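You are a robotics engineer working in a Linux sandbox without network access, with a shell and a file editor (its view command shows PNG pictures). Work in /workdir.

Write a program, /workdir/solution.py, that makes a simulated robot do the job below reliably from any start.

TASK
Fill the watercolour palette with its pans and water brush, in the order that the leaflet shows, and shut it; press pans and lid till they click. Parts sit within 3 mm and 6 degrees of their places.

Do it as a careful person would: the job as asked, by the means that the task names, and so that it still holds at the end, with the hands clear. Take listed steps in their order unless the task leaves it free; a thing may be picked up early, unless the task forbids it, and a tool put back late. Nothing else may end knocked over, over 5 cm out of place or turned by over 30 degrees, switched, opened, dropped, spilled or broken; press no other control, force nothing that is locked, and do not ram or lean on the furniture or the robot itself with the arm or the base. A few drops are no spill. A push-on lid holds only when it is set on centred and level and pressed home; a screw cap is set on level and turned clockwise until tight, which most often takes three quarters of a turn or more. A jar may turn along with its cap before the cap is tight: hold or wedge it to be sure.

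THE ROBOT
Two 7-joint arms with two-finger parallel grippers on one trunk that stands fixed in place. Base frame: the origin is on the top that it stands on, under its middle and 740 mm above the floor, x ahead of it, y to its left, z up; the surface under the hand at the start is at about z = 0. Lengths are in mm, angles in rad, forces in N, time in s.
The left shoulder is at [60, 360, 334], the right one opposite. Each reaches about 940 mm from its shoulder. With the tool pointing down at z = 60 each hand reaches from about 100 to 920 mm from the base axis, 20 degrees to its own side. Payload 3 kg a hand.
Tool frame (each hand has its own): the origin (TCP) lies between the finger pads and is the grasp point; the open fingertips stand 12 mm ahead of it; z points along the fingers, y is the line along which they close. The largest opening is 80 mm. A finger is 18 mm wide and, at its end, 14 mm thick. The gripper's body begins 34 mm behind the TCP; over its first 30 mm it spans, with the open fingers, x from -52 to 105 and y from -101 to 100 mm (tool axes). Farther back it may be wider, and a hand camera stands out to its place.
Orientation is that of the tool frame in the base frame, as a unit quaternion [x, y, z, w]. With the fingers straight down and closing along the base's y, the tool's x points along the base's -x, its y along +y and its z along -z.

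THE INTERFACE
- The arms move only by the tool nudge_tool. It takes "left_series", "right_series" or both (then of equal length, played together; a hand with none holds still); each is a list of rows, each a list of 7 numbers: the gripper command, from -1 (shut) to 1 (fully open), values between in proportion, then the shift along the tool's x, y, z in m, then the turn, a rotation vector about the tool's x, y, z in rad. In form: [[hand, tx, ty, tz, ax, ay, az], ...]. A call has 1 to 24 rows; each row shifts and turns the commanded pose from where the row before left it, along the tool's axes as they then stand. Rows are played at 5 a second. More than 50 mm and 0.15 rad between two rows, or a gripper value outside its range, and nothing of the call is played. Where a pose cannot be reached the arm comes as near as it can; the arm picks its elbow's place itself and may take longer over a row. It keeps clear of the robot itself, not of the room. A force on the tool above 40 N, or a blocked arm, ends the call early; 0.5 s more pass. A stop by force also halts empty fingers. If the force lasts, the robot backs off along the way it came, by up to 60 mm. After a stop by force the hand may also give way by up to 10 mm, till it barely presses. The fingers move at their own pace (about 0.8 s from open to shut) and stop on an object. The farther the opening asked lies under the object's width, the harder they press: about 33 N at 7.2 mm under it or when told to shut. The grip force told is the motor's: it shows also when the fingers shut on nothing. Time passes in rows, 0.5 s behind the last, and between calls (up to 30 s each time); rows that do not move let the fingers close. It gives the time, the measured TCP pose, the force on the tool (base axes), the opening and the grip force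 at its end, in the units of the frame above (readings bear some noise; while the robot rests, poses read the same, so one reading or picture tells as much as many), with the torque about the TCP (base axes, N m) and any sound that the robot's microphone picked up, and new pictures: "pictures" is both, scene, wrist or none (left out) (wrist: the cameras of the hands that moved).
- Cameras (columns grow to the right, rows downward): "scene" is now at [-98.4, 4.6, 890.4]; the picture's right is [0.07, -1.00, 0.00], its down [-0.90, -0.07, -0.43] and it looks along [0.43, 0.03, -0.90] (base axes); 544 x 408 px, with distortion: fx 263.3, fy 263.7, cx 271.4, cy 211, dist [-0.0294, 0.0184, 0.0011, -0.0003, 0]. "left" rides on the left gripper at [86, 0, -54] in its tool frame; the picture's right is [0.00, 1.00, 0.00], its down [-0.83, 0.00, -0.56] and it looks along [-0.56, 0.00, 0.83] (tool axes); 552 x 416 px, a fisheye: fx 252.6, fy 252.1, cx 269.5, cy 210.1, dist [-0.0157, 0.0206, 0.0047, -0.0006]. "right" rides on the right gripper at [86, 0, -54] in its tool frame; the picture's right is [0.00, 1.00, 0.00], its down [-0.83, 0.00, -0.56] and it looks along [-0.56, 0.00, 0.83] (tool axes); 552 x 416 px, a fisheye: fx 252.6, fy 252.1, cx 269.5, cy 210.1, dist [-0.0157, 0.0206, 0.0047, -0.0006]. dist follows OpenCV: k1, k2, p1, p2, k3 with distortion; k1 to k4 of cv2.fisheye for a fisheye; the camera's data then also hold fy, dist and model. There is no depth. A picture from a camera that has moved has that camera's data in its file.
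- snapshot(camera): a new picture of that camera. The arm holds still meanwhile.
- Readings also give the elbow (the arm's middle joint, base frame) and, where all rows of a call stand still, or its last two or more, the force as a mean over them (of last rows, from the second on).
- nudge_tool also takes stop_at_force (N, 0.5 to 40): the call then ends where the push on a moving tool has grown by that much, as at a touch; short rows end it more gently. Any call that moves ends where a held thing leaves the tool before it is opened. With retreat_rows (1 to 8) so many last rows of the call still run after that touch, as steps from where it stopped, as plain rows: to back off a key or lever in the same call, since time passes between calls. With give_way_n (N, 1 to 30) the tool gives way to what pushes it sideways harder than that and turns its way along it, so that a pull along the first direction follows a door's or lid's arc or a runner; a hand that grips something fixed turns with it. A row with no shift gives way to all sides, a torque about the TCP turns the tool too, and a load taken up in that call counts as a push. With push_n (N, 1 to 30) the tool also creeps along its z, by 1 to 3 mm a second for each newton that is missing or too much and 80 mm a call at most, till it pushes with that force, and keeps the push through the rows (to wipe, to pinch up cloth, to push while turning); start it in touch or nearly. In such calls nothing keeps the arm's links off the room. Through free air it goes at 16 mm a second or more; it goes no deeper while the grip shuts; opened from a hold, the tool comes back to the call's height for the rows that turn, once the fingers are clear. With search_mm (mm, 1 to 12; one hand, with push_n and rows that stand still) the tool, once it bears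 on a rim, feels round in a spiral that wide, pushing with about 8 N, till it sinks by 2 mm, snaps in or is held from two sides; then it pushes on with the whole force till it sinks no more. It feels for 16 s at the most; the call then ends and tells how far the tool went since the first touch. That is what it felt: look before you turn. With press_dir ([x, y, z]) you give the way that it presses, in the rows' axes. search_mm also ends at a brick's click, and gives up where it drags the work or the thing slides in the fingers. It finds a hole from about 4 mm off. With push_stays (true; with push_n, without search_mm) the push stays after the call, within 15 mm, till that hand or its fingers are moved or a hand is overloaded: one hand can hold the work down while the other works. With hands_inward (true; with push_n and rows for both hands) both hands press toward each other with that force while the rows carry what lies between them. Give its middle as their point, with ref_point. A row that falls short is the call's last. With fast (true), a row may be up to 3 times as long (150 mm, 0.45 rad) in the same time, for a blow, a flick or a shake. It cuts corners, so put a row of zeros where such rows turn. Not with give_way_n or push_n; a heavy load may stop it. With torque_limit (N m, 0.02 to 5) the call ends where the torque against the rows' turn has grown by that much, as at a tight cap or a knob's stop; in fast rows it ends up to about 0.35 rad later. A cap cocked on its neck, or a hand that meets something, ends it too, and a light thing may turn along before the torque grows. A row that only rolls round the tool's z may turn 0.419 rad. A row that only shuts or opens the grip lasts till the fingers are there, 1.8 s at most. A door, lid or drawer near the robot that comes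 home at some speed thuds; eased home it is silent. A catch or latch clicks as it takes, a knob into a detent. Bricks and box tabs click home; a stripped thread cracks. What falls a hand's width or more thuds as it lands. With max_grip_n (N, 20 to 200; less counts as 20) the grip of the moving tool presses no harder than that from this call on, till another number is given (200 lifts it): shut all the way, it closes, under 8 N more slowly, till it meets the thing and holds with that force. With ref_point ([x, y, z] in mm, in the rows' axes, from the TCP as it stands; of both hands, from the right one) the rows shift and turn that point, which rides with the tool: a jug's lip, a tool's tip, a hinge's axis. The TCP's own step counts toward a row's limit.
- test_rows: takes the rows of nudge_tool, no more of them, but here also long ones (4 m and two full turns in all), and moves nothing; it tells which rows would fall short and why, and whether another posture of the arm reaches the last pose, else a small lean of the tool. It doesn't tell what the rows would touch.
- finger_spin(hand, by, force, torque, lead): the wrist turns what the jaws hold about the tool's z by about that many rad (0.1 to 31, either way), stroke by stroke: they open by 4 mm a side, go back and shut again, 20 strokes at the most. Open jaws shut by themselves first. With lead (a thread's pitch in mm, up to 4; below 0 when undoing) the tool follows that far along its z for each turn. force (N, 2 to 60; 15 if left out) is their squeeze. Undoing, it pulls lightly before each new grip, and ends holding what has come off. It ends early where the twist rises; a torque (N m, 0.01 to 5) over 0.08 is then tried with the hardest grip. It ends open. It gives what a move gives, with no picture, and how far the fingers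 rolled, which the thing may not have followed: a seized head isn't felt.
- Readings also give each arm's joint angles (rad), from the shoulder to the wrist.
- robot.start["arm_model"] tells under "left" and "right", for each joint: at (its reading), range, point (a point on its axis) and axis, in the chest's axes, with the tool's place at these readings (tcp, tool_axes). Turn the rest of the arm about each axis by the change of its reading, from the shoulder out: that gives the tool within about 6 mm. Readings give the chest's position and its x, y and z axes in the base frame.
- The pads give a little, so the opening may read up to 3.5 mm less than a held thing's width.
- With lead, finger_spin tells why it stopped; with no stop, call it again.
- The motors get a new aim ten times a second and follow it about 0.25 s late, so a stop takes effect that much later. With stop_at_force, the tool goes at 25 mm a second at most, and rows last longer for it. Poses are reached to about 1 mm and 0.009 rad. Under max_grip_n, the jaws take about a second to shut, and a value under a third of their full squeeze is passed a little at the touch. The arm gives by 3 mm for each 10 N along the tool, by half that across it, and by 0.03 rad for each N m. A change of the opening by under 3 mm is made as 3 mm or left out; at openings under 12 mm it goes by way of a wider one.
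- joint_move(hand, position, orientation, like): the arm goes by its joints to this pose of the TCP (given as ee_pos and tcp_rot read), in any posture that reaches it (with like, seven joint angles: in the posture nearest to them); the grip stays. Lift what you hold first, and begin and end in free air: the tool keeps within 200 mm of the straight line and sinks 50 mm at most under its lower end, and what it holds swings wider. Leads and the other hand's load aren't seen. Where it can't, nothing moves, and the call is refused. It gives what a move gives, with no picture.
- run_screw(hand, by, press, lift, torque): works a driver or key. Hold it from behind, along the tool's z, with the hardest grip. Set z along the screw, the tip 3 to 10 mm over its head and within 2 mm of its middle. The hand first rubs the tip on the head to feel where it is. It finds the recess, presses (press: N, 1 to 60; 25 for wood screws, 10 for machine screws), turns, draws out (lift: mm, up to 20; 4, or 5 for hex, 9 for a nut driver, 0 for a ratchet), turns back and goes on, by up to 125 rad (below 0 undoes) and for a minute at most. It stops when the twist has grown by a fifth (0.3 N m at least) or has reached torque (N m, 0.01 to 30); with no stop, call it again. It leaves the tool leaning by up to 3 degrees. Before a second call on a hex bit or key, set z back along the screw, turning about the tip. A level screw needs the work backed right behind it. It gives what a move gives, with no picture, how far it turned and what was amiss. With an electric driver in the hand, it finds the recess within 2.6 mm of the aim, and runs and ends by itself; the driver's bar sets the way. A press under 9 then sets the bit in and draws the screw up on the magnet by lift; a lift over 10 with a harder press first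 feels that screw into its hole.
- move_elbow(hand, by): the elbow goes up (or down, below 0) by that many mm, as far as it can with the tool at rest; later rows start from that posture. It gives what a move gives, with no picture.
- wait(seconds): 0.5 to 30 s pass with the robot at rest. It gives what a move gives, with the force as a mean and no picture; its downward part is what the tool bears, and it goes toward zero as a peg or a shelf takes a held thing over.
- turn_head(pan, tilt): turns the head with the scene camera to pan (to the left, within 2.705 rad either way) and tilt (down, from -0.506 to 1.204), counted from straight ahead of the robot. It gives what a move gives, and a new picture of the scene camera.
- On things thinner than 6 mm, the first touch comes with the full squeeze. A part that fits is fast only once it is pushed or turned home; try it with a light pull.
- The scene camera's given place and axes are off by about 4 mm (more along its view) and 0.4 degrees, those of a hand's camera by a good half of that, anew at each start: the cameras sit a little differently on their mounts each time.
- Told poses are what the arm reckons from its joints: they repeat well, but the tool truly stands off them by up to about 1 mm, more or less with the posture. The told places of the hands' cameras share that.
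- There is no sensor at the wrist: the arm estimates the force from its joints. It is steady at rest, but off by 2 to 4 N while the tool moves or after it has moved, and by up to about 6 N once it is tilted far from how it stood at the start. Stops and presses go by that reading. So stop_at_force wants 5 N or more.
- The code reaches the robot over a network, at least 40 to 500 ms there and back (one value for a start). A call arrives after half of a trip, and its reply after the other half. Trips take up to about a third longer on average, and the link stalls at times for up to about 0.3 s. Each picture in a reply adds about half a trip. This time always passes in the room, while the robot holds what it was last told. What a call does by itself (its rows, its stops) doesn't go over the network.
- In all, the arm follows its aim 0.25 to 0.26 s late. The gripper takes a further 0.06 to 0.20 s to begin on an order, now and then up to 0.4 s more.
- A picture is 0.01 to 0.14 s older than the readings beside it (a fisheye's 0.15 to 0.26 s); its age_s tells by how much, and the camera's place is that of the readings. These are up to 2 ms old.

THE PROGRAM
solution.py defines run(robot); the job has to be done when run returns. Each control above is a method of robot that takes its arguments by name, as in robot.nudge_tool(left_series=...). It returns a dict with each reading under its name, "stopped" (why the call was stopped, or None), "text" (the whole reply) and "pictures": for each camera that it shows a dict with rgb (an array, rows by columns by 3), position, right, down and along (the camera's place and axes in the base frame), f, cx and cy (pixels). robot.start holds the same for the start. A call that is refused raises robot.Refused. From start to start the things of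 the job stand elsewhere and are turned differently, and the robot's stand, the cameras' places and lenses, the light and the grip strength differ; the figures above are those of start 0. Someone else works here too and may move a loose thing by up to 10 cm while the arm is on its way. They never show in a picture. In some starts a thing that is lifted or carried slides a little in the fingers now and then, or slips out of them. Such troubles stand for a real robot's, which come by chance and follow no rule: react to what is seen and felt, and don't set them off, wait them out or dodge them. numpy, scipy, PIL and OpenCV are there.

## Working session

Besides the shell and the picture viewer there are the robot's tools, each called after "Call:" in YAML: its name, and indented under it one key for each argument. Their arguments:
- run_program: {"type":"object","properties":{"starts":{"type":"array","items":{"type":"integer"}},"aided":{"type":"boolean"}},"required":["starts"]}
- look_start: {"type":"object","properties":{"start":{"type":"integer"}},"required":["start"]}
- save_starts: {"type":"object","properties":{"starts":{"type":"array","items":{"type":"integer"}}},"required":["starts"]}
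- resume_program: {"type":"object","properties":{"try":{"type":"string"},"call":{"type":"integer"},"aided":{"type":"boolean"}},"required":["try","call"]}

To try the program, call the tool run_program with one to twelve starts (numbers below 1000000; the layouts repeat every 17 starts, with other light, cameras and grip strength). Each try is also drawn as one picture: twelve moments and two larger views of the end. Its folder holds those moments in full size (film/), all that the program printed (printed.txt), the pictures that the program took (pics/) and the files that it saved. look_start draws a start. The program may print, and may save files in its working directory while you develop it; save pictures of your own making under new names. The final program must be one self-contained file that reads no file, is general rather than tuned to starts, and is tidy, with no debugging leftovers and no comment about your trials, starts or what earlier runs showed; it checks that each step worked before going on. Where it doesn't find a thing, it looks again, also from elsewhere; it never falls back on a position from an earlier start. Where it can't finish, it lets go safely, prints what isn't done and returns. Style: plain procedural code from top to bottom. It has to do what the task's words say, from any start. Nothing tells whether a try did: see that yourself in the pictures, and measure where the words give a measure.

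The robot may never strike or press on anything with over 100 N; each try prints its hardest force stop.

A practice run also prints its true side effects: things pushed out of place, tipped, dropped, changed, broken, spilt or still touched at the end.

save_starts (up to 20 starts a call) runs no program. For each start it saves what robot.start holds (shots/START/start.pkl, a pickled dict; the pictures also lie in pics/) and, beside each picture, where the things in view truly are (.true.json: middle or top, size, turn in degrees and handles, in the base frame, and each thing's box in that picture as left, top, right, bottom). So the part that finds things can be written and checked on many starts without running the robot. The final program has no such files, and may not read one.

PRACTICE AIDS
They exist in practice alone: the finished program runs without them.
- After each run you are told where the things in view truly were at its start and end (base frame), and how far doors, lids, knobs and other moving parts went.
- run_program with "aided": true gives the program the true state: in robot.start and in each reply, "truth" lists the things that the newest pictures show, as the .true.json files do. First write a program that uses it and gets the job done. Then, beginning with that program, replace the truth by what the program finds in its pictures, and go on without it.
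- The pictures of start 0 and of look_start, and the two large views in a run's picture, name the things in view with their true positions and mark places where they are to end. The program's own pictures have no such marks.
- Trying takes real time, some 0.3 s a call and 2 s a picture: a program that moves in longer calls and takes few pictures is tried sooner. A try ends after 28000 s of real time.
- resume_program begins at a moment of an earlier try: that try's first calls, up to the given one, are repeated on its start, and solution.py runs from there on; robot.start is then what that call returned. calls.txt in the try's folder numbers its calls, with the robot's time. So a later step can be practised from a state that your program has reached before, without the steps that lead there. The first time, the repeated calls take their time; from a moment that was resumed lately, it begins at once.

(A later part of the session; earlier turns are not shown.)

View /tmp/a.png

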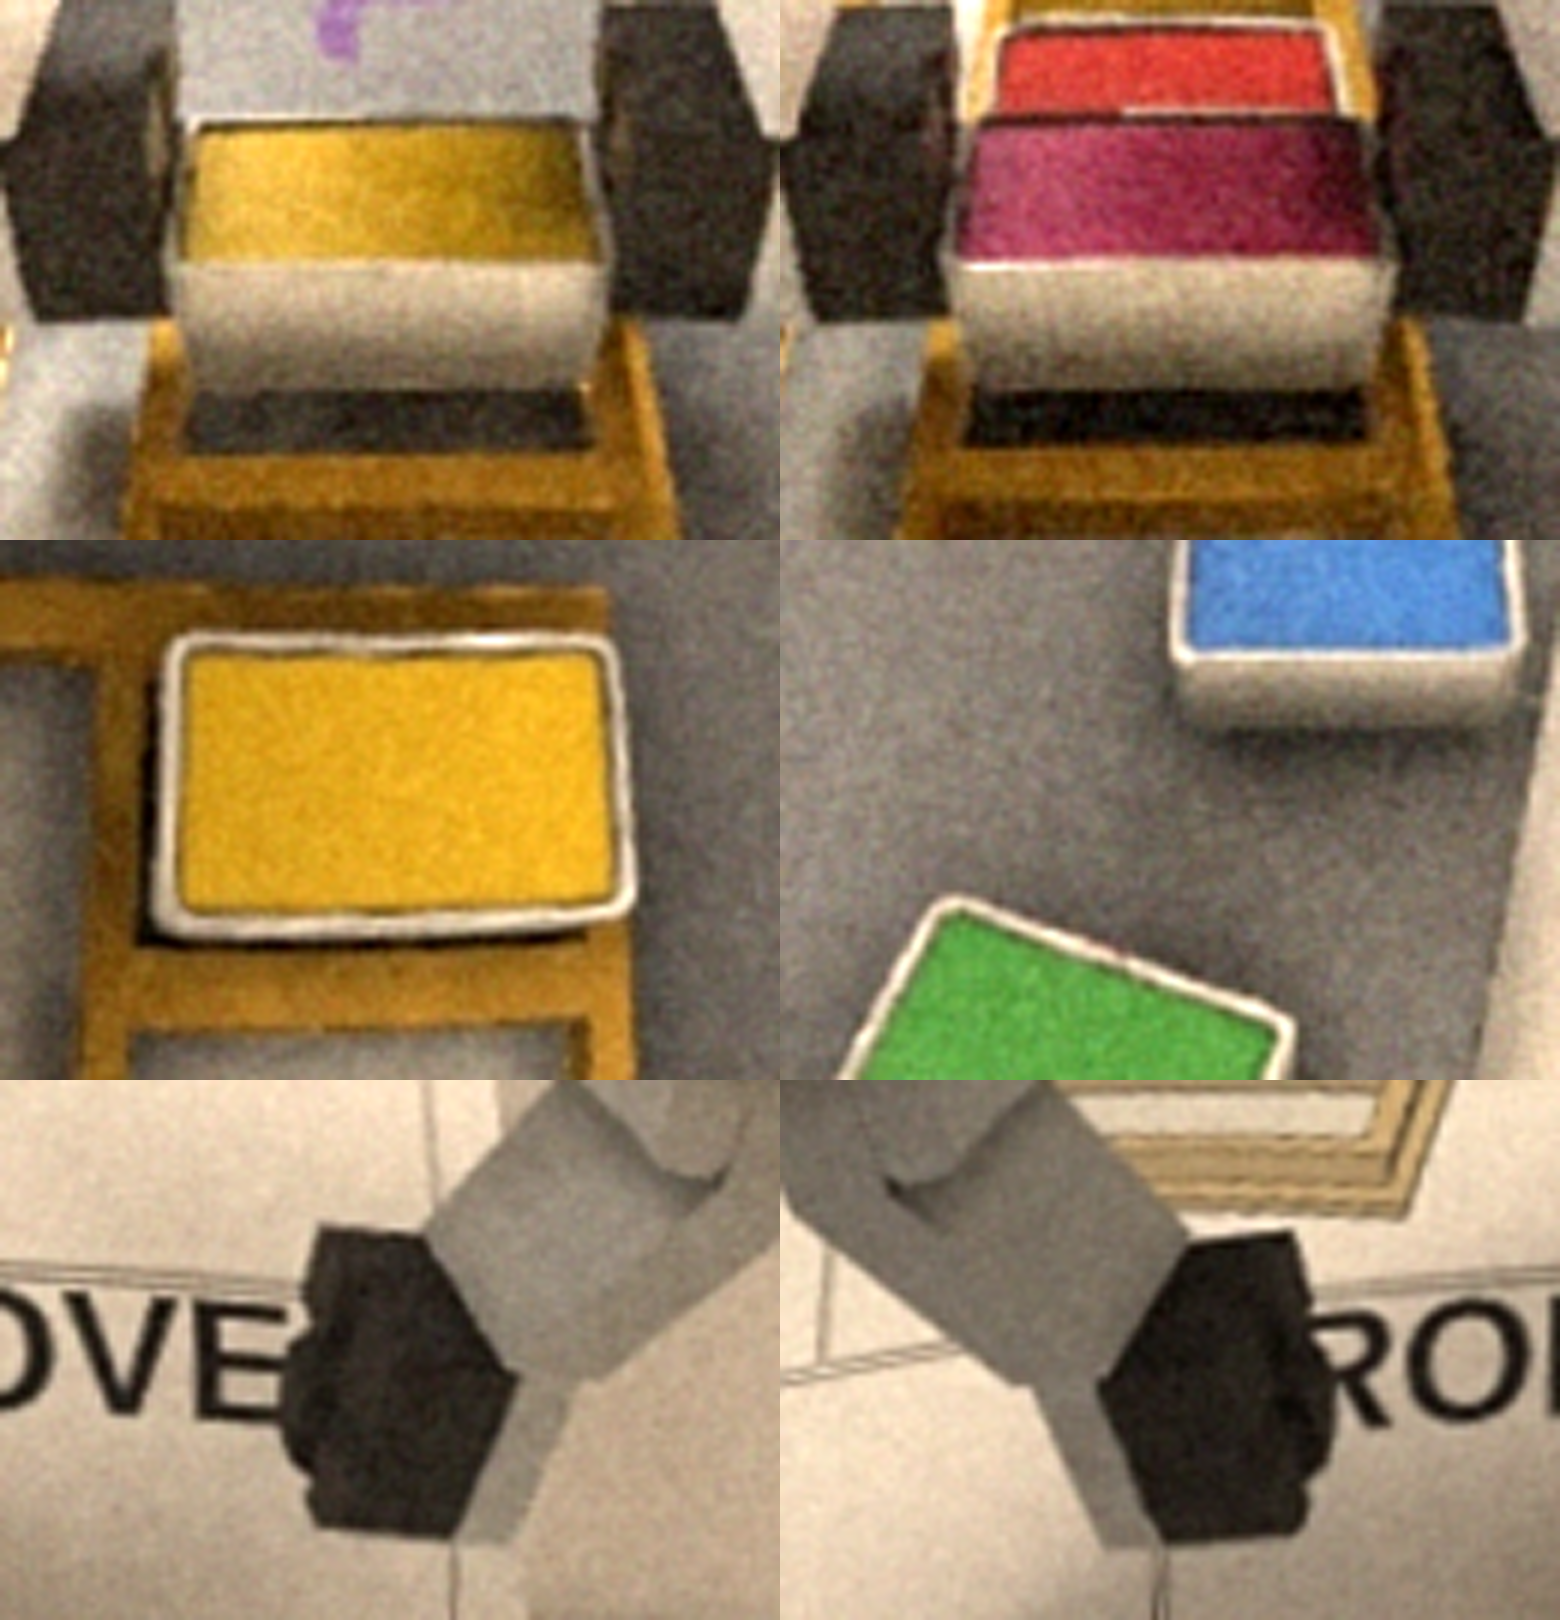

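```bash
cd /workdir; ls; ls dev runs; cat dev/base.py dev/geo.py dev/kin.py dev/view.py; cat dump.py
```

```text
dev
dump.py
pics
runs
shots
solution.py
start0
dev:
base.py
geo.py
kin.py
view.py

runs:
002_start0
003_start0
004_start0
004_start5
005_start5
006_start0
006_start5
007_start0
import numpy as np, cv2, pickle, time
from scipy.spatial.transform import Rotation as Rot

DOWN = np.diag([-1.0, 1.0, -1.0])
def rz(a): return Rot.from_rotvec([0,0,a]).as_matrix()
def ry(a): return Rot.from_rotvec([0,a,0]).as_matrix()
def rx(a): return Rot.from_rotvec([a,0,0]).as_matrix()
S = {}
def G(w): return max(-1,w/40-1)
def pose(h):
    return np.array(S['r'][h+'_ee_pos']), Rot.from_quat(S['r'][h+'_tcp_rot']).as_matrix()
def init(robot):
    S['r']=robot.start
    for h in ('left','right'): S[h]=pose(h)
def rows_to(p0,R0,p1,R1,g,step=40.,ang=0.14,n=None):
    rv = Rot.from_matrix(R0.T@R1).as_rotvec()
    n = n or max(1,int(np.ceil(max(np.linalg.norm(p1-p0)/step,np.linalg.norm(rv)/ang))))
    rows=[]; R=R0
    for i in range(n):
        rows.append([g,*(R.T@(p1-p0)/n/1000),*(rv/n)])
        R=R@Rot.from_rotvec(rv/n).as_matrix()
    return [[float(x) for x in r] for r in rows]
def extra(r): return [l for l in r['text'].split('\n') if not l.startswith(('left_','right_','chest','head','t:','right joints','left joints','truth'))]
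def move(robot,h,p,R,g,step=40.,n=None,**kw):
    p0,R0=S[h]; p=np.array(p,float)
    rows=rows_to(p0,R0,p,R,g,step,n=n)
    while rows:
        S['r']=robot.nudge_tool(**{h+'_series':rows[:24]},**kw); rows=rows[24:]
        if S['r']['stopped']: break
    p1,R1=pose(h)
    S[h]=(p,R) if not S['r']['stopped'] else (p1,R1)
    r=S['r']
    print('move',h,np.round(p,1),'err',np.round(p1-p,1),np.round(Rot.from_matrix(R1@R.T).as_rotvec(),3),r['stopped'],'F',r[h+'_force'],'w',r[h+'_gripper_width'],'t',r['t'],r[h+'_joint angles'] if S.get('q') else '',extra(r))
    return S['r']
N=[0]
def snap(robot,h,tag=''):
    r=robot.snapshot(camera=h)
    pickle.dump((dict(r),S['r']),open(f'snap_{N[0]:02d}_{tag}.pkl','wb')); N[0]+=1
    return r
def truth(r,names):
    print('   truth',[(t['name'][-7:],t['centre'],t['yaw'],t['tilt']) for t in r['truth'] if any(n in t['name'] for n in names)])
import numpy as np, cv2
def project(cam,P):
    d=np.asarray(P,float)-cam['position']
    x,y,z=d@cam['right'],d@cam['down'],d@cam['along']
    k=cam['dist']
    if cam['model']=='fisheye':
        r=np.hypot(x,y)+1e-9; t=np.arctan2(r,z); t2=t*t
        s=t*(1+t2*(k[0]+t2*(k[1]+t2*(k[2]+t2*k[3]))))/r
        u,v=x*s,y*s
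    else:
        x,y=x/z,y/z; r2=x*x+y*y; s=1+r2*(k[0]+r2*(k[1]+r2*k[4]))
        u=x*s+2*k[2]*x*y+k[3]*(r2+2*x*x); v=y*s+k[2]*(r2+2*y*y)+2*k[3]*x*y
    return np.stack([cam['cx']+cam['f']*u,cam['cy']+cam['fy']*v],-1)
def rays(cam,uv):
    uv=np.asarray(uv,float).reshape(-1,1,2)
    K=np.array([[cam['f'],0,cam['cx']],[0,cam['fy'],cam['cy']],[0,0,1]])
    if cam['model']=='fisheye': n=cv2.fisheye.undistortPoints(uv,K,np.array(cam['dist'],float))
    else: n=cv2.undistortPoints(uv,K,np.array(cam['dist'],float))
    n=n.reshape(-1,2)
    d=n[:,:1]*cam['right']+n[:,1:]*cam['down']+cam['along']
    return d/np.linalg.norm(d,axis=1,keepdims=True)
def onz(cam,uv,z):
    d=rays(cam,uv); return cam['position']+d*((z-cam['position'][2])/d[:,2])[:,None]
def ortho(cam,x0,x1,y0,y1,z,res,grid=0):
    xs=np.arange(x1,x0,-res); ys=np.arange(y1,y0,-res)
    X,Y=np.meshgrid(xs,ys,indexing='ij')
    uv=project(cam,np.stack([X,Y,np.full_like(X,z)],-1)).astype(np.float32)
    im=cv2.remap(cam['rgb'],uv[...,0],uv[...,1],cv2.INTER_CUBIC)
    if grid:
        im=np.clip(im*(235/np.percentile(im,99)),0,255).astype(np.uint8)
        for x in range(int(np.ceil(x0/grid))*grid,int(x1),grid):
            r=int(round((x1-x)/res)); cv2.line(im,(0,r),(12,r),(0,255,0),1); cv2.putText(im,str(x),(14,r+4),0,0.4,(0,255,0))
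        for y in range(int(np.ceil(y0/grid))*grid,int(y1),grid):
            c=int(round((y1-y)/res)); cv2.line(im,(c,0),(c,12),(0,255,0),1); cv2.putText(im,str(y),(c-10,24),0,0.4,(0,255,0))
    return im
import numpy as np
from scipy.spatial.transform import Rotation as Rot
def rod(a,t):
    K=np.array([[0,-a[2],a[1]],[a[2],0,-a[0]],[-a[1],a[0],0]])
    return np.eye(3)+np.sin(t)*K+(1-np.cos(t))*K@K
def fk(m,q):
    R=np.eye(3); t=np.array([0,0,334.]); pts=[]; axs=[]
    for i in range(7):
        a=np.array(m['axis'][i]); a=a/np.linalg.norm(a); p=np.array(m['point'][i])
        pts.append(R@p+t); axs.append(R@a)
        Ri=rod(a,q[i]-m['at'][i]); t=t+R@(p-Ri@p); R=R@Ri
    return R@np.array(m['tcp'])+t,R@np.array(m['tool_axes']).T,np.array(pts),np.array(axs)
def ik(m,p,R,q,it=80):
    q=np.array(q,float); lo,hi=np.array(m['range']).T
    for _ in range(it):
        c,C,pts,axs=fk(m,q)
        e=np.r_[(p-c)/300,Rot.from_matrix(R@C.T).as_rotvec()]
        if np.linalg.norm(e)<1e-4: break
        J=np.vstack([np.cross(axs,c-pts).T/300,axs.T])
        free=np.ones(7)
        for k in range(2):
            Jf=J*free; dq=Jf.T@np.linalg.solve(Jf@Jf.T+1e-3*np.eye(6),e)
            free=free*~(((q>=hi-1e-6)&(dq>0))|((q<=lo+1e-6)&(dq<0)))
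        dq*=min(1,0.3/np.abs(dq).max()); q=np.clip(q+dq,lo,hi)
    return q,np.linalg.norm(e)
import pickle,numpy as np,cv2,sys,glob
from PIL import Image
def load(f):
    r,s=pickle.load(open(f,'rb')); p=list(r['pictures'].values())[0]; return p,s,r
def bright(im,g=None):
    im=im.astype(np.float32); g=g or 235/np.percentile(im,99)
    return np.clip(im*g,0,255).astype(np.uint8)
def sheet(ims,out,cols=3,scale=1):
    ims=[cv2.resize(i,None,fx=scale,fy=scale,interpolation=cv2.INTER_CUBIC) if scale!=1 else i for i in ims]
    H=max(i.shape[0] for i in ims); W=max(i.shape[1] for i in ims)
    ims=[np.pad(i,((0,H-i.shape[0]),(0,W-i.shape[1]),(0,0))) for i in ims]
    while len(ims)%cols: ims.append(np.zeros_like(ims[0]))
    Image.fromarray(np.vstack([np.hstack(ims[i:i+cols]) for i in range(0,len(ims),cols)])).save(out)
if __name__=='__main__':
    out,cols,scale=sys.argv[1],int(sys.argv[2]),float(sys.argv[3])
    sheet([bright((load(f)[0]['rgb'] if f.endswith('pkl') else np.array(Image.open(f).convert('RGB')))[::-1,::-1]) for f in sys.argv[4:]],out,cols,scale)
import json,pickle,glob
for s in range(17):
    st=pickle.load(open(f'shots/{s}/start.pkl','rb'))
    th={}
    T=[]
    for c in ['scene','right','left']:
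        for t in json.load(open(f'shots/{s}/pics/000_{c}.true.json'))['things']:
            k=(t['name'],tuple(t['centre']))
            if k not in th: th[k]=t
    print('==',s,st['left_ee_pos'],st['right_ee_pos'],st['head pan, tilt'],st['pictures']['scene']['position'],st['chest position'])
    for k,t in sorted(th.items()):
        print('   ',t['name'],t['centre'],t.get('size'),t.get('yaw'),t.get('tilt'),t.get('foot_top_z'))
```

```bash
cd /workdir; python3 dump.py | head -150; cat solution.py | tail -80
```

```text
== 0 [373.8, 561.1, 312.7] [484.4, 24.1, 250.1] [0.075, 1.127] [-98.4   4.6 890.4] [-0.0, 0.0, 334.0]
    palette lid [360.0, 140.0, 16.0] [188.0, 60.0, 20.0] -90.0 0 [6.0, 26.0]
    pocket palette leaflet [613.0, 56.0, 133.0] [420.0, 193.0, 265.0] -91.0 0 [0.0, 265.0]
    small board [340.0, 140.0, 12.0] [460.0, 250.0, 23.0] -90.0 0 [0.0, 23.0]
    water brush [436.0, 140.0, 24.0] [12.0, 12.0, 166.0] -180.0 90 [17.0, 31.0]
    watercolour palette [260.0, 140.0, 11.0] [188.0, 60.0, 10.0] -90.0 0 [6.0, 16.0]
    watercolour pan [228.0, 308.0, 12.0] [19.0, 30.0, 12.0] 96.0 0 [6.0, 18.0]
    watercolour pan [235.0, -87.0, 12.0] [19.0, 30.0, 12.0] 156.0 0 [6.0, 18.0]
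    watercolour pan [244.0, -33.0, 12.0] [19.0, 30.0, 12.0] -159.0 0 [6.0, 18.0]
    watercolour pan [355.0, -3.0, 12.0] [19.0, 30.0, 12.0] -105.0 0 [6.0, 18.0]
    watercolour pan [396.0, 329.0, 12.0] [19.0, 30.0, 12.0] -135.0 0 [6.0, 18.0]
    watercolour pan [436.0, 247.0, 12.0] [19.0, 30.0, 12.0] -98.0 0 [6.0, 18.0]
    watercolour pan [446.0, 296.0, 12.0] [19.0, 30.0, 12.0] 103.0 0 [6.0, 18.0]
    yellow t-shirt [310.0, -298.0, 18.0] None None None None
== 1 [314.3, 470.3, 330.6] [530.6, 76.5, 318.2] [0.595, 1.093] [-107.    36.   892.5] [0.1, -0.0, 334.1]
    palette lid [360.0, 240.0, 16.0] [188.0, 60.0, 20.0] -90.0 0 [6.0, 26.0]
    pocket palette leaflet [613.0, 212.0, 133.0] [420.0, 193.0, 265.0] -91.0 0 [0.0, 265.0]
    small board [340.0, 240.0, 12.0] [460.0, 250.0, 23.0] -90.0 0 [0.0, 23.0]
    water brush [436.0, 240.0, 24.0] [12.0, 12.0, 166.0] -180.0 90 [17.0, 31.0]
    watercolour palette [260.0, 240.0, 11.0] [188.0, 60.0, 10.0] -90.0 0 [6.0, 16.0]
    watercolour pan [267.0, -1.0, 9.0] [19.0, 30.0, 12.0] 176.0 14 [0.0, 19.0]
    watercolour pan [281.0, 371.0, 12.0] [19.0, 30.0, 12.0] 175.0 0 [6.0, 18.0]
    watercolour pan [281.0, 434.0, 12.0] [19.0, 30.0, 12.0] 51.0 0 [6.0, 18.0]
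    watercolour pan [343.0, 71.0, 12.0] [19.0, 30.0, 12.0] -151.0 0 [6.0, 18.0]
    watercolour pan [375.0, 426.0, 12.0] [19.0, 30.0, 12.0] -139.0 0 [6.0, 18.0]
    watercolour pan [402.0, 483.0, 9.0] [19.0, 30.0, 12.0] -64.0 27 [0.0, 19.0]
    watercolour pan [464.0, 386.0, 12.0] [19.0, 30.0, 12.0] 164.0 0 [6.0, 18.0]
== 2 [464.8, 494.2, 290.6] [601.2, 90.1, 261.8] [0.344, 1.112] [-100.9   21.1  891.3] [-0.1, -0.0, 334.0]
    palette lid [360.0, 190.0, 16.0] [188.0, 60.0, 20.0] -90.0 0 [6.0, 26.0]
    pocket palette leaflet [612.0, 202.0, 133.0] [420.0, 193.0, 265.0] -90.0 0 [0.0, 265.0]
    small board [340.0, 190.0, 12.0] [460.0, 250.0, 23.0] -90.0 0 [0.0, 23.0]
    water brush [436.0, 190.0, 24.0] [12.0, 12.0, 166.0] -180.0 90 [17.0, 31.0]
    watercolour palette [260.0, 190.0, 11.0] [188.0, 60.0, 10.0] -90.0 0 [6.0, 16.0]
    watercolour pan [199.0, 312.0, 10.0] [19.0, 30.0, 12.0] -175.0 90 [0.0, 19.0]
    watercolour pan [206.0, -16.0, 10.0] [19.0, 30.0, 12.0] 66.0 14 [0.0, 20.0]
    watercolour pan [244.0, 47.0, 12.0] [19.0, 30.0, 12.0] -19.0 0 [6.0, 18.0]
    watercolour pan [363.0, -20.0, 12.0] [19.0, 30.0, 12.0] -12.0 0 [6.0, 18.0]
    watercolour pan [374.0, 69.0, 12.0] [19.0, 30.0, 12.0] 95.0 0 [6.0, 18.0]
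    watercolour pan [399.0, 322.0, 12.0] [19.0, 30.0, 12.0] -20.0 0 [6.0, 18.0]
    watercolour pan [475.0, 310.0, 10.0] [19.0, 30.0, 12.0] 37.0 15 [0.0, 20.0]
== 3 [442.5, 505.7, 330.1] [485.1, 17.2, 275.0] [0.424, 1.105] [-102.2   26.   891.7] [0.0, 0.0, 334.0]
    palette lid [360.0, 190.0, 16.0] [188.0, 60.0, 20.0] -90.0 0 [6.0, 26.0]
    pocket palette leaflet [619.0, 188.0, 133.0] [420.0, 193.0, 265.0] -88.0 0 [0.0, 265.0]
    small board [340.0, 190.0, 12.0] [460.0, 250.0, 23.0] -90.0 0 [0.0, 23.0]
    water brush [436.0, 190.0, 24.0] [12.0, 12.0, 166.0] -180.0 90 [17.0, 31.0]
    watercolour palette [260.0, 190.0, 11.0] [188.0, 60.0, 10.0] -90.0 0 [6.0, 16.0]
    watercolour pan [237.0, 349.0, 12.0] [19.0, 30.0, 12.0] 24.0 0 [6.0, 18.0]
    watercolour pan [253.0, 429.0, 10.0] [19.0, 30.0, 12.0] -74.0 27 [0.0, 20.0]
    watercolour pan [264.0, 0.0, 12.0] [19.0, 30.0, 12.0] 58.0 0 [6.0, 18.0]
    watercolour pan [318.0, 49.0, 12.0] [19.0, 30.0, 12.0] -74.0 0 [6.0, 18.0]
    watercolour pan [321.0, -52.0, 9.0] [19.0, 30.0, 12.0] -6.0 14 [0.0, 19.0]
    watercolour pan [369.0, 379.0, 12.0] [19.0, 30.0, 12.0] 41.0 0 [6.0, 18.0]
    watercolour pan [460.0, 25.0, 12.0] [19.0, 30.0, 12.0] -108.0 0 [6.0, 18.0]
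    yellow t-shirt [310.0, -248.0, 18.0] None None None None
== 4 [381.6, 552.9, 256.3] [555.6, 69.3, 334.0] [0.347, 1.084] [-99.1  22.  893.1] [-0.0, 0.0, 334.0]
    palette lid [360.0, 190.0, 16.0] [188.0, 60.0, 20.0] -90.0 0 [6.0, 26.0]
    pocket palette leaflet [612.0, 109.0, 133.0] [420.0, 193.0, 265.0] -92.0 0 [0.0, 265.0]
    small board [340.0, 190.0, 12.0] [460.0, 250.0, 23.0] -90.0 0 [0.0, 23.0]
    water brush [436.0, 190.0, 24.0] [12.0, 12.0, 166.0] -180.0 90 [17.0, 31.0]
    watercolour pan [226.0, -1.0, 12.0] [19.0, 30.0, 12.0] -1.0 0 [6.0, 18.0]
    watercolour pan [261.0, 56.0, 12.0] [19.0, 30.0, 12.0] 62.0 0 [6.0, 18.0]
    watercolour pan [398.0, 360.0, 12.0] [19.0, 30.0, 12.0] 168.0 0 [6.0, 18.0]
    watercolour pan [404.0, 419.0, 12.0] [19.0, 30.0, 12.0] 57.0 0 [6.0, 18.0]
    watercolour pan [412.0, -50.0, 10.0] [19.0, 30.0, 12.0] 28.0 14 [0.0, 20.0]
    watercolour pan [420.0, 32.0, 12.0] [19.0, 30.0, 12.0] 114.0 0 [6.0, 18.0]
    watercolour pan [476.0, 98.0, 10.0] [19.0, 30.0, 12.0] 125.0 13 [0.0, 19.0]
== 5 [367.1, 461.5, 294.9] [578.2, 78.5, 309.3] [0.538, 1.056] [-102.7   34.1  894.9] [0.1, 0.1, 334.0]
    palette lid [360.0, 390.0, 16.0] [188.0, 60.0, 20.0] -90.0 0 [6.0, 26.0]
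    pocket palette leaflet [600.0, 311.0, 133.0] [420.0, 193.0, 265.0] -93.0 0 [0.0, 265.0]
    small board [340.0, 390.0, 12.0] [460.0, 250.0, 23.0] -90.0 0 [0.0, 23.0]
    water brush [436.0, 390.0, 24.0] [12.0, 12.0, 166.0] -180.0 90 [17.0, 31.0]
    watercolour palette [260.0, 390.0, 11.0] [188.0, 60.0, 10.0] -90.0 0 [6.0, 16.0]
    watercolour pan [203.0, 552.0, 9.0] [19.0, 30.0, 12.0] 22.0 27 [0.0, 19.0]
    watercolour pan [206.0, 193.0, 10.0] [19.0, 30.0, 12.0] 67.0 14 [0.0, 20.0]
    watercolour pan [287.0, 213.0, 12.0] [19.0, 30.0, 12.0] 153.0 0 [6.0, 18.0]
    watercolour pan [415.0, 562.0, 12.0] [19.0, 30.0, 12.0] -131.0 0 [6.0, 18.0]
    watercolour pan [439.0, 212.0, 12.0] [19.0, 30.0, 12.0] 83.0 0 [6.0, 18.0]
    watercolour pan [449.0, 511.0, 12.0] [19.0, 30.0, 12.0] 148.0 0 [6.0, 18.0]
    watercolour pan [462.0, 572.0, 12.0] [19.0, 30.0, 12.0] -15.0 0 [6.0, 18.0]
    yellow t-shirt [310.0, -48.0, 18.0] None None None None
== 6 [446.9, 474.4, 266.3] [516.5, 91.4, 262.3] [0.463, 1.089] [-102.3   28.8  892.8] [-0.1, -0.0, 334.1]
    palette lid [360.0, 190.0, 16.0] [188.0, 60.0, 20.0] -90.0 0 [6.0, 26.0]
    pocket palette leaflet [610.0, 152.0, 133.0] [420.0, 193.0, 265.0] -86.0 0 [0.0, 265.0]
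    small board [340.0, 190.0, 12.0] [460.0, 250.0, 23.0] -90.0 0 [0.0, 23.0]
    water brush [436.0, 190.0, 24.0] [12.0, 12.0, 166.0] -180.0 90 [17.0, 31.0]
    watercolour palette [260.0, 190.0, 11.0] [188.0, 60.0, 10.0] -90.0 0 [6.0, 16.0]
    watercolour pan [199.0, 376.0, 10.0] [19.0, 30.0, 12.0] 174.0 90 [0.0, 19.0]
    watercolour pan [223.0, 53.0, 12.0] [19.0, 30.0, 12.0] -100.0 0 [6.0, 18.0]
    watercolour pan [294.0, 404.0, 12.0] [19.0, 30.0, 12.0] 100.0 0 [6.0, 18.0]
    watercolour pan [298.0, -49.0, 9.0] [19.0, 30.0, 12.0] -102.0 28 [0.0, 19.0]
    watercolour pan [389.0, 339.0, 12.0] [19.0, 30.0, 12.0] 156.0 0 [6.0, 18.0]
    watercolour pan [454.0, 316.0, 12.0] [19.0, 30.0, 12.0] -127.0 0 [6.0, 18.0]
    watercolour pan [457.0, 374.0, 12.0] [19.0, 30.0, 12.0] -65.0 0 [6.0, 18.0]
== 7 [371.3, 550.7, 263.4] [520.0, 33.1, 257.2] [0.475, 1.054] [-100.5   30.4  895.1] [-0.1, -0.0, 334.1]
    palette lid [360.0, 290.0, 16.0] [188.0, 60.0, 20.0] -90.0 0 [6.0, 26.0]
    pocket palette leaflet [612.0, 232.0, 133.0] [420.0, 193.0, 265.0] -87.0 0 [0.0, 265.0]
    small board [340.0, 290.0, 12.0] [460.0, 250.0, 23.0] -90.0 0 [0.0, 23.0]
    water brush [436.0, 290.0, 24.0] [12.0, 12.0, 166.0] -180.0 90 [17.0, 31.0]
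    watercolour palette [260.0, 290.0, 11.0] [188.0, 60.0, 10.0] -90.0 0 [6.0, 16.0]
    watercolour pan [208.0, 433.0, 10.0] [19.0, 30.0, 12.0] -176.0 26 [0.0, 20.0]
    watercolour pan [224.0, 113.0, 12.0] [19.0, 30.0, 12.0] -61.0 0 [6.0, 18.0]
    watercolour pan [326.0, 479.0, 12.0] [19.0, 30.0, 12.0] -156.0 0 [6.0, 18.0]
    watercolour pan [347.0, 116.0, 12.0] [19.0, 30.0, 12.0] -38.0 0 [6.0, 18.0]
    watercolour pan [358.0, 531.0, 10.0] [19.0, 30.0, 12.0] 170.0 14 [0.0, 19.0]
    watercolour pan [420.0, 135.0, 12.0] [19.0, 30.0, 12.0] 166.0 0 [6.0, 18.0]
    watercolour pan [454.0, 53.0, 10.0] [19.0, 30.0, 12.0] -24.0 16 [0.0, 21.0]
    yellow t-shirt [310.0, -148.0, 18.0] None None None None
== 8 [332.1, 453.5, 311.4] [485.0, 15.7, 263.2] [0.066, 1.005] [-90.1   4.6 898.4] [0.1, 0.0, 334.0]
    palette lid [310.0, 140.0, 16.0] [188.0, 60.0, 20.0] -90.0 0 [6.0, 26.0]
    pocket palette leaflet [582.0, 82.0, 133.0] [420.0, 193.0, 265.0] -90.0 0 [0.0, 265.0]
    small board [290.0, 140.0, 12.0] [460.0, 250.0, 23.0] -90.0 0 [0.0, 23.0]
    water brush [386.0, 140.0, 24.0] [12.0, 12.0, 166.0] -180.0 90 [17.0, 31.0]
    watercolour palette [210.0, 140.0, 11.0] [188.0, 60.0, 10.0] -90.0 0 [6.0, 16.0]
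    watercolour pan [188.0, -47.0, 12.0] [19.0, 30.0, 12.0] 27.0 0 [6.0, 18.0]
    watercolour pan [203.0, 265.0, 12.0] [19.0, 30.0, 12.0] -175.0 0 [6.0, 18.0]
    watercolour pan [238.0, 303.0, 12.0] [19.0, 30.0, 12.0] 11.0 0 [6.0, 18.0]
    watercolour pan [296.0, 295.0, 12.0] [19.0, 30.0, 12.0] -23.0 0 [6.0, 18.0]
    watercolour pan [327.0, 13.0, 12.0] [19.0, 30.0, 12.0] 180.0 0 [6.0, 18.0]
    watercolour pan [381.0, -17.0, 12.0] [19.0, 30.0, 12.0] 56.0 0 [6.0, 18.0]
    watercolour pan [402.0, 288.0, 12.0] [19.0, 30.0, 12.0] 111.0 0 [6.0, 18.0]
== 9 [336.0, 423.6, 298.1] [621.7, 44.6, 319.2] [0.386, 1.089] [-100.4   24.3  892.7] [-0.2, -0.1, 334.1]
    palette lid [360.0, 240.0, 16.0] [188.0, 60.0, 20.0] -90.0 0 [6.0, 26.0]
    pocket palette leaflet [620.0, 181.0, 133.0] [420.0, 193.0, 265.0] -87.0 0 [0.0, 265.0]
    small board [340.0, 240.0, 12.0] [460.0, 250.0, 23.0] -90.0 0 [0.0, 23.0]
    water brush [436.0, 240.0, 24.0] [12.0, 12.0, 166.0] -180.0 90 [17.0, 31.0]
    watercolour palette [260.0, 240.0, 11.0] [188.0, 60.0, 10.0] -90.0 0 [6.0, 16.0]
    watercolour pan [220.0, 41.0, 12.0] [19.0, 30.0, 12.0] -45.0 0 [6.0, 18.0]
    watercolour pan [281.0, 80.0, 12.0] [19.0, 30.0, 12.0] 143.0 0 [6.0, 18.0]
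    watercolour pan [346.0, 389.0, 12.0] [19.0, 30.0, 12.0] 37.0 0 [6.0, 18.0]
    watercolour pan [349.0, 466.0, 12.0] [19.0, 30.0, 12.0] -176.0 0 [6.0, 18.0]
    watercolour pan [379.0, 103.0, 12.0] [19.0, 30.0, 12.0] 68.0 0 [6.0, 18.0]
    watercolour pan [460.0, 105.0, 12.0] [19.0, 30.0, 12.0] 86.0 0 [6.0, 18.0]
    watercolour pan [463.0, 382.0, 12.0] [19.0, 30.0, 12.0] 113.0 0 [6.0, 18.0]
== 10 [360.8, 432.1, 270.3] [556.8, 61.6, 337.6] [0.682, 0.883] [-100.    48.6  907.4] [-0.0, 0.2, 334.0]
    palette lid [360.0, 390.0, 16.0] [188.0, 60.0, 20.0] -90.0 0 [6.0, 26.0]
    pocket palette leaflet [614.0, 348.0, 133.0] [420.0, 193.0, 265.0] -88.0 0 [0.0, 265.0]
    small board [340.0, 390.0, 12.0] [460.0, 250.0, 23.0] -90.0 0 [0.0, 23.0]
    water brush [436.0, 390.0, 24.0] [12.0, 12.0, 166.0] -180.0 90 [17.0, 31.0]
    watercolour palette [260.0, 390.0, 11.0] [188.0, 60.0, 10.0] -90.0 0 [6.0, 16.0]
    watercolour pan [203.0, 523.0, 9.0] [19.0, 30.0, 12.0] -162.0 26 [0.0, 19.0]
    watercolour pan [223.0, 576.0, 12.0] [19.0, 30.0, 12.0] -29.0 0 [6.0, 18.0]
    watercolour pan [439.0, 190.0, 12.0] [19.0, 30.0, 12.0] 55.0 0 [6.0, 18.0]
    watercolour pan [442.0, 589.0, 12.0] [19.0, 30.0, 12.0] 29.0 0 [6.0, 18.0]
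    watercolour pan [455.0, 275.0, 12.0] [19.0, 30.0, 12.0] -80.0 0 [6.0, 18.0]
    watercolour pan [472.0, 400.0, 10.0] [19.0, 30.0, 12.0] 4.0 30 [0.0, 19.0]
    watercolour pan [476.0, 513.0, 9.0] [19.0, 30.0, 12.0] 101.0 14 [0.0, 19.0]
    yellow t-shirt [310.0, -48.0, 18.0] None None None None
== 11 [386.4, 520.2, 348.0] [578.5, 86.2, 274.4] [0.721, 1.03] [-108.6   45.2  896.8] [-0.1, -0.1, 334.0]
    palette lid [360.0, 390.0, 16.0] [188.0, 60.0, 20.0] -90.0 0 [6.0, 26.0]
    pocket palette leaflet [619.0, 364.0, 133.0] [420.0, 193.0, 265.0] -92.0 0 [0.0, 265.0]
        S['r']=robot.nudge_tool(**{h+'_series':rows[:24]},**kw); rows=rows[24:]
        if S['r']['stopped']: break
    p1,R1=pose(h)
    S[h]=(p,R) if not S['r']['stopped'] else (p1,R1)
    r=S['r']
    print('move',h,np.round(p,1),'err',np.round(p1-p,1),np.round(Rot.from_matrix(R1@R.T).as_rotvec(),3),r['stopped'],'F',r[h+'_force'],'w',r[h+'_gripper_width'],'t',r['t'],r[h+'_joint angles'] if S.get('q') else '',extra(r))
    return S['r']
N=[0]
def snap(robot,h,tag=''):
    r=robot.snapshot(camera=h)
    pickle.dump((dict(r),S['r']),open(f'snap_{N[0]:02d}_{tag}.pkl','wb')); N[0]+=1
    return r
def truth(r,names):
    print('   truth',[(t['name'][-7:],t['centre'],t['yaw'],t['tilt']) for t in r['truth'] if any(n in t['name'] for n in names)])
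import numpy as np
from scipy.spatial.transform import Rotation as Rot
def rod(a,t):
    K=np.array([[0,-a[2],a[1]],[a[2],0,-a[0]],[-a[1],a[0],0]])
    return np.eye(3)+np.sin(t)*K+(1-np.cos(t))*K@K
def fk(m,q):
    R=np.eye(3); t=np.array([0,0,334.]); pts=[]; axs=[]
    for i in range(7):
        a=np.array(m['axis'][i]); a=a/np.linalg.norm(a); p=np.array(m['point'][i])
        pts.append(R@p+t); axs.append(R@a)
        Ri=rod(a,q[i]-m['at'][i]); t=t+R@(p-Ri@p); R=R@Ri
    return R@np.array(m['tcp'])+t,R@np.array(m['tool_axes']).T,np.array(pts),np.array(axs)
def ik(m,p,R,q,it=80):
    q=np.array(q,float); lo,hi=np.array(m['range']).T
    for _ in range(it):
        c,C,pts,axs=fk(m,q)
        e=np.r_[(p-c)/300,Rot.from_matrix(R@C.T).as_rotvec()]
        if np.linalg.norm(e)<1e-4: break
        J=np.vstack([np.cross(axs,c-pts).T/300,axs.T])
        free=np.ones(7)
        for k in range(2):
            Jf=J*free; dq=Jf.T@np.linalg.solve(Jf@Jf.T+1e-3*np.eye(6),e)
            free=free*~(((q>=hi-1e-6)&(dq>0))|((q<=lo+1e-6)&(dq<0)))
        dq*=min(1,0.3/np.abs(dq).max()); q=np.clip(q+dq,lo,hi)
    return q,np.linalg.norm(e)
def run(robot):
    init(robot)
    h='right'; RP=rz(np.pi/2)@DOWN
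    for y in (216,166,141):
        move(robot,h,[269,y,45],RP,-1)
        move(robot,h,[269,y,38],RP,-1)
        for z in (35,32,30,28,26):
            r=move(robot,h,[269,y,z],RP,-1)
            if 'snap' in r['text']: break
        move(robot,h,[269,y,50],RP,-1)
    move(robot,h,[436,140,70],RP,G(30)); snap(robot,h,'brush')
    move(robot,h,[436,140,32.5],RP,G(30)); snap(robot,h,'brush')
    move(robot,h,[436,140,32.5],RP,-1); snap(robot,h,'brush')
    move(robot,h,[436,140,60],RP,-1); snap(robot,h,'brush')
    move(robot,h,[244.5,141,60],RP,-1); snap(robot,h,'brush')
    for z in (42,38,37,36,35,34,33):
        r=move(robot,h,[244.5,141,z],RP,-1)
        if r[h+'_force'][2]>4: break
    truth(snap(robot,h,'brush'),['brush'])
    move(robot,h,[244.5,141,z+2],RP,-1)
    move(robot,h,[244.5,141,z+2],RP,G(18))
    move(robot,h,[244.5,141,70],RP,G(18))
    truth(snap(robot,h,'brush'),['brush'])
    move(robot,h,[360,140,80],RP,1); snap(robot,h,'lid')
    move(robot,h,[360,140,27],RP,1); snap(robot,h,'lid')
    move(robot,h,[360,140,27],RP,-1); snap(robot,h,'lid')
    move(robot,h,[360,140,60],RP,-1); snap(robot,h,'lid')
    move(robot,h,[261,141,60],RP,-1); snap(robot,h,'lid')
    move(robot,h,[261,141,47],RP,-1); snap(robot,h,'lid')
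    for d in [(3,0,0),(0,3,0),(2,0,0),(0,2,0),(-2,0,0),(0,-2,0),(0,0,0.02),(1,0,0),(0,1,0),(0,0,0.01),(0,0,0)]:
        R=rz(d[2])@RP
        move(robot,h,[261+d[0],141+d[1],40],R,-1)
        print(d); move(robot,h,[261+d[0],141+d[1],33],R,-1,step=3)
    truth(snap(robot,h,'lid'),['palette'])
    for z in (31,29,27,25,23,21,19):
        r=move(robot,h,[261,141,z],RP,-1)
        if 'snap' in r['text']: break
    move(robot,h,[261,141,29],RP,-1)
    move(robot,h,[261,141,29],RP,1)
    move(robot,h,[261,141,90],RP,1)
    truth(snap(robot,h,'lid'),['palette','brush'])Exception ignored on flushing sys.stdout:
BrokenPipeError: [Errno 32] Broken pipe
```

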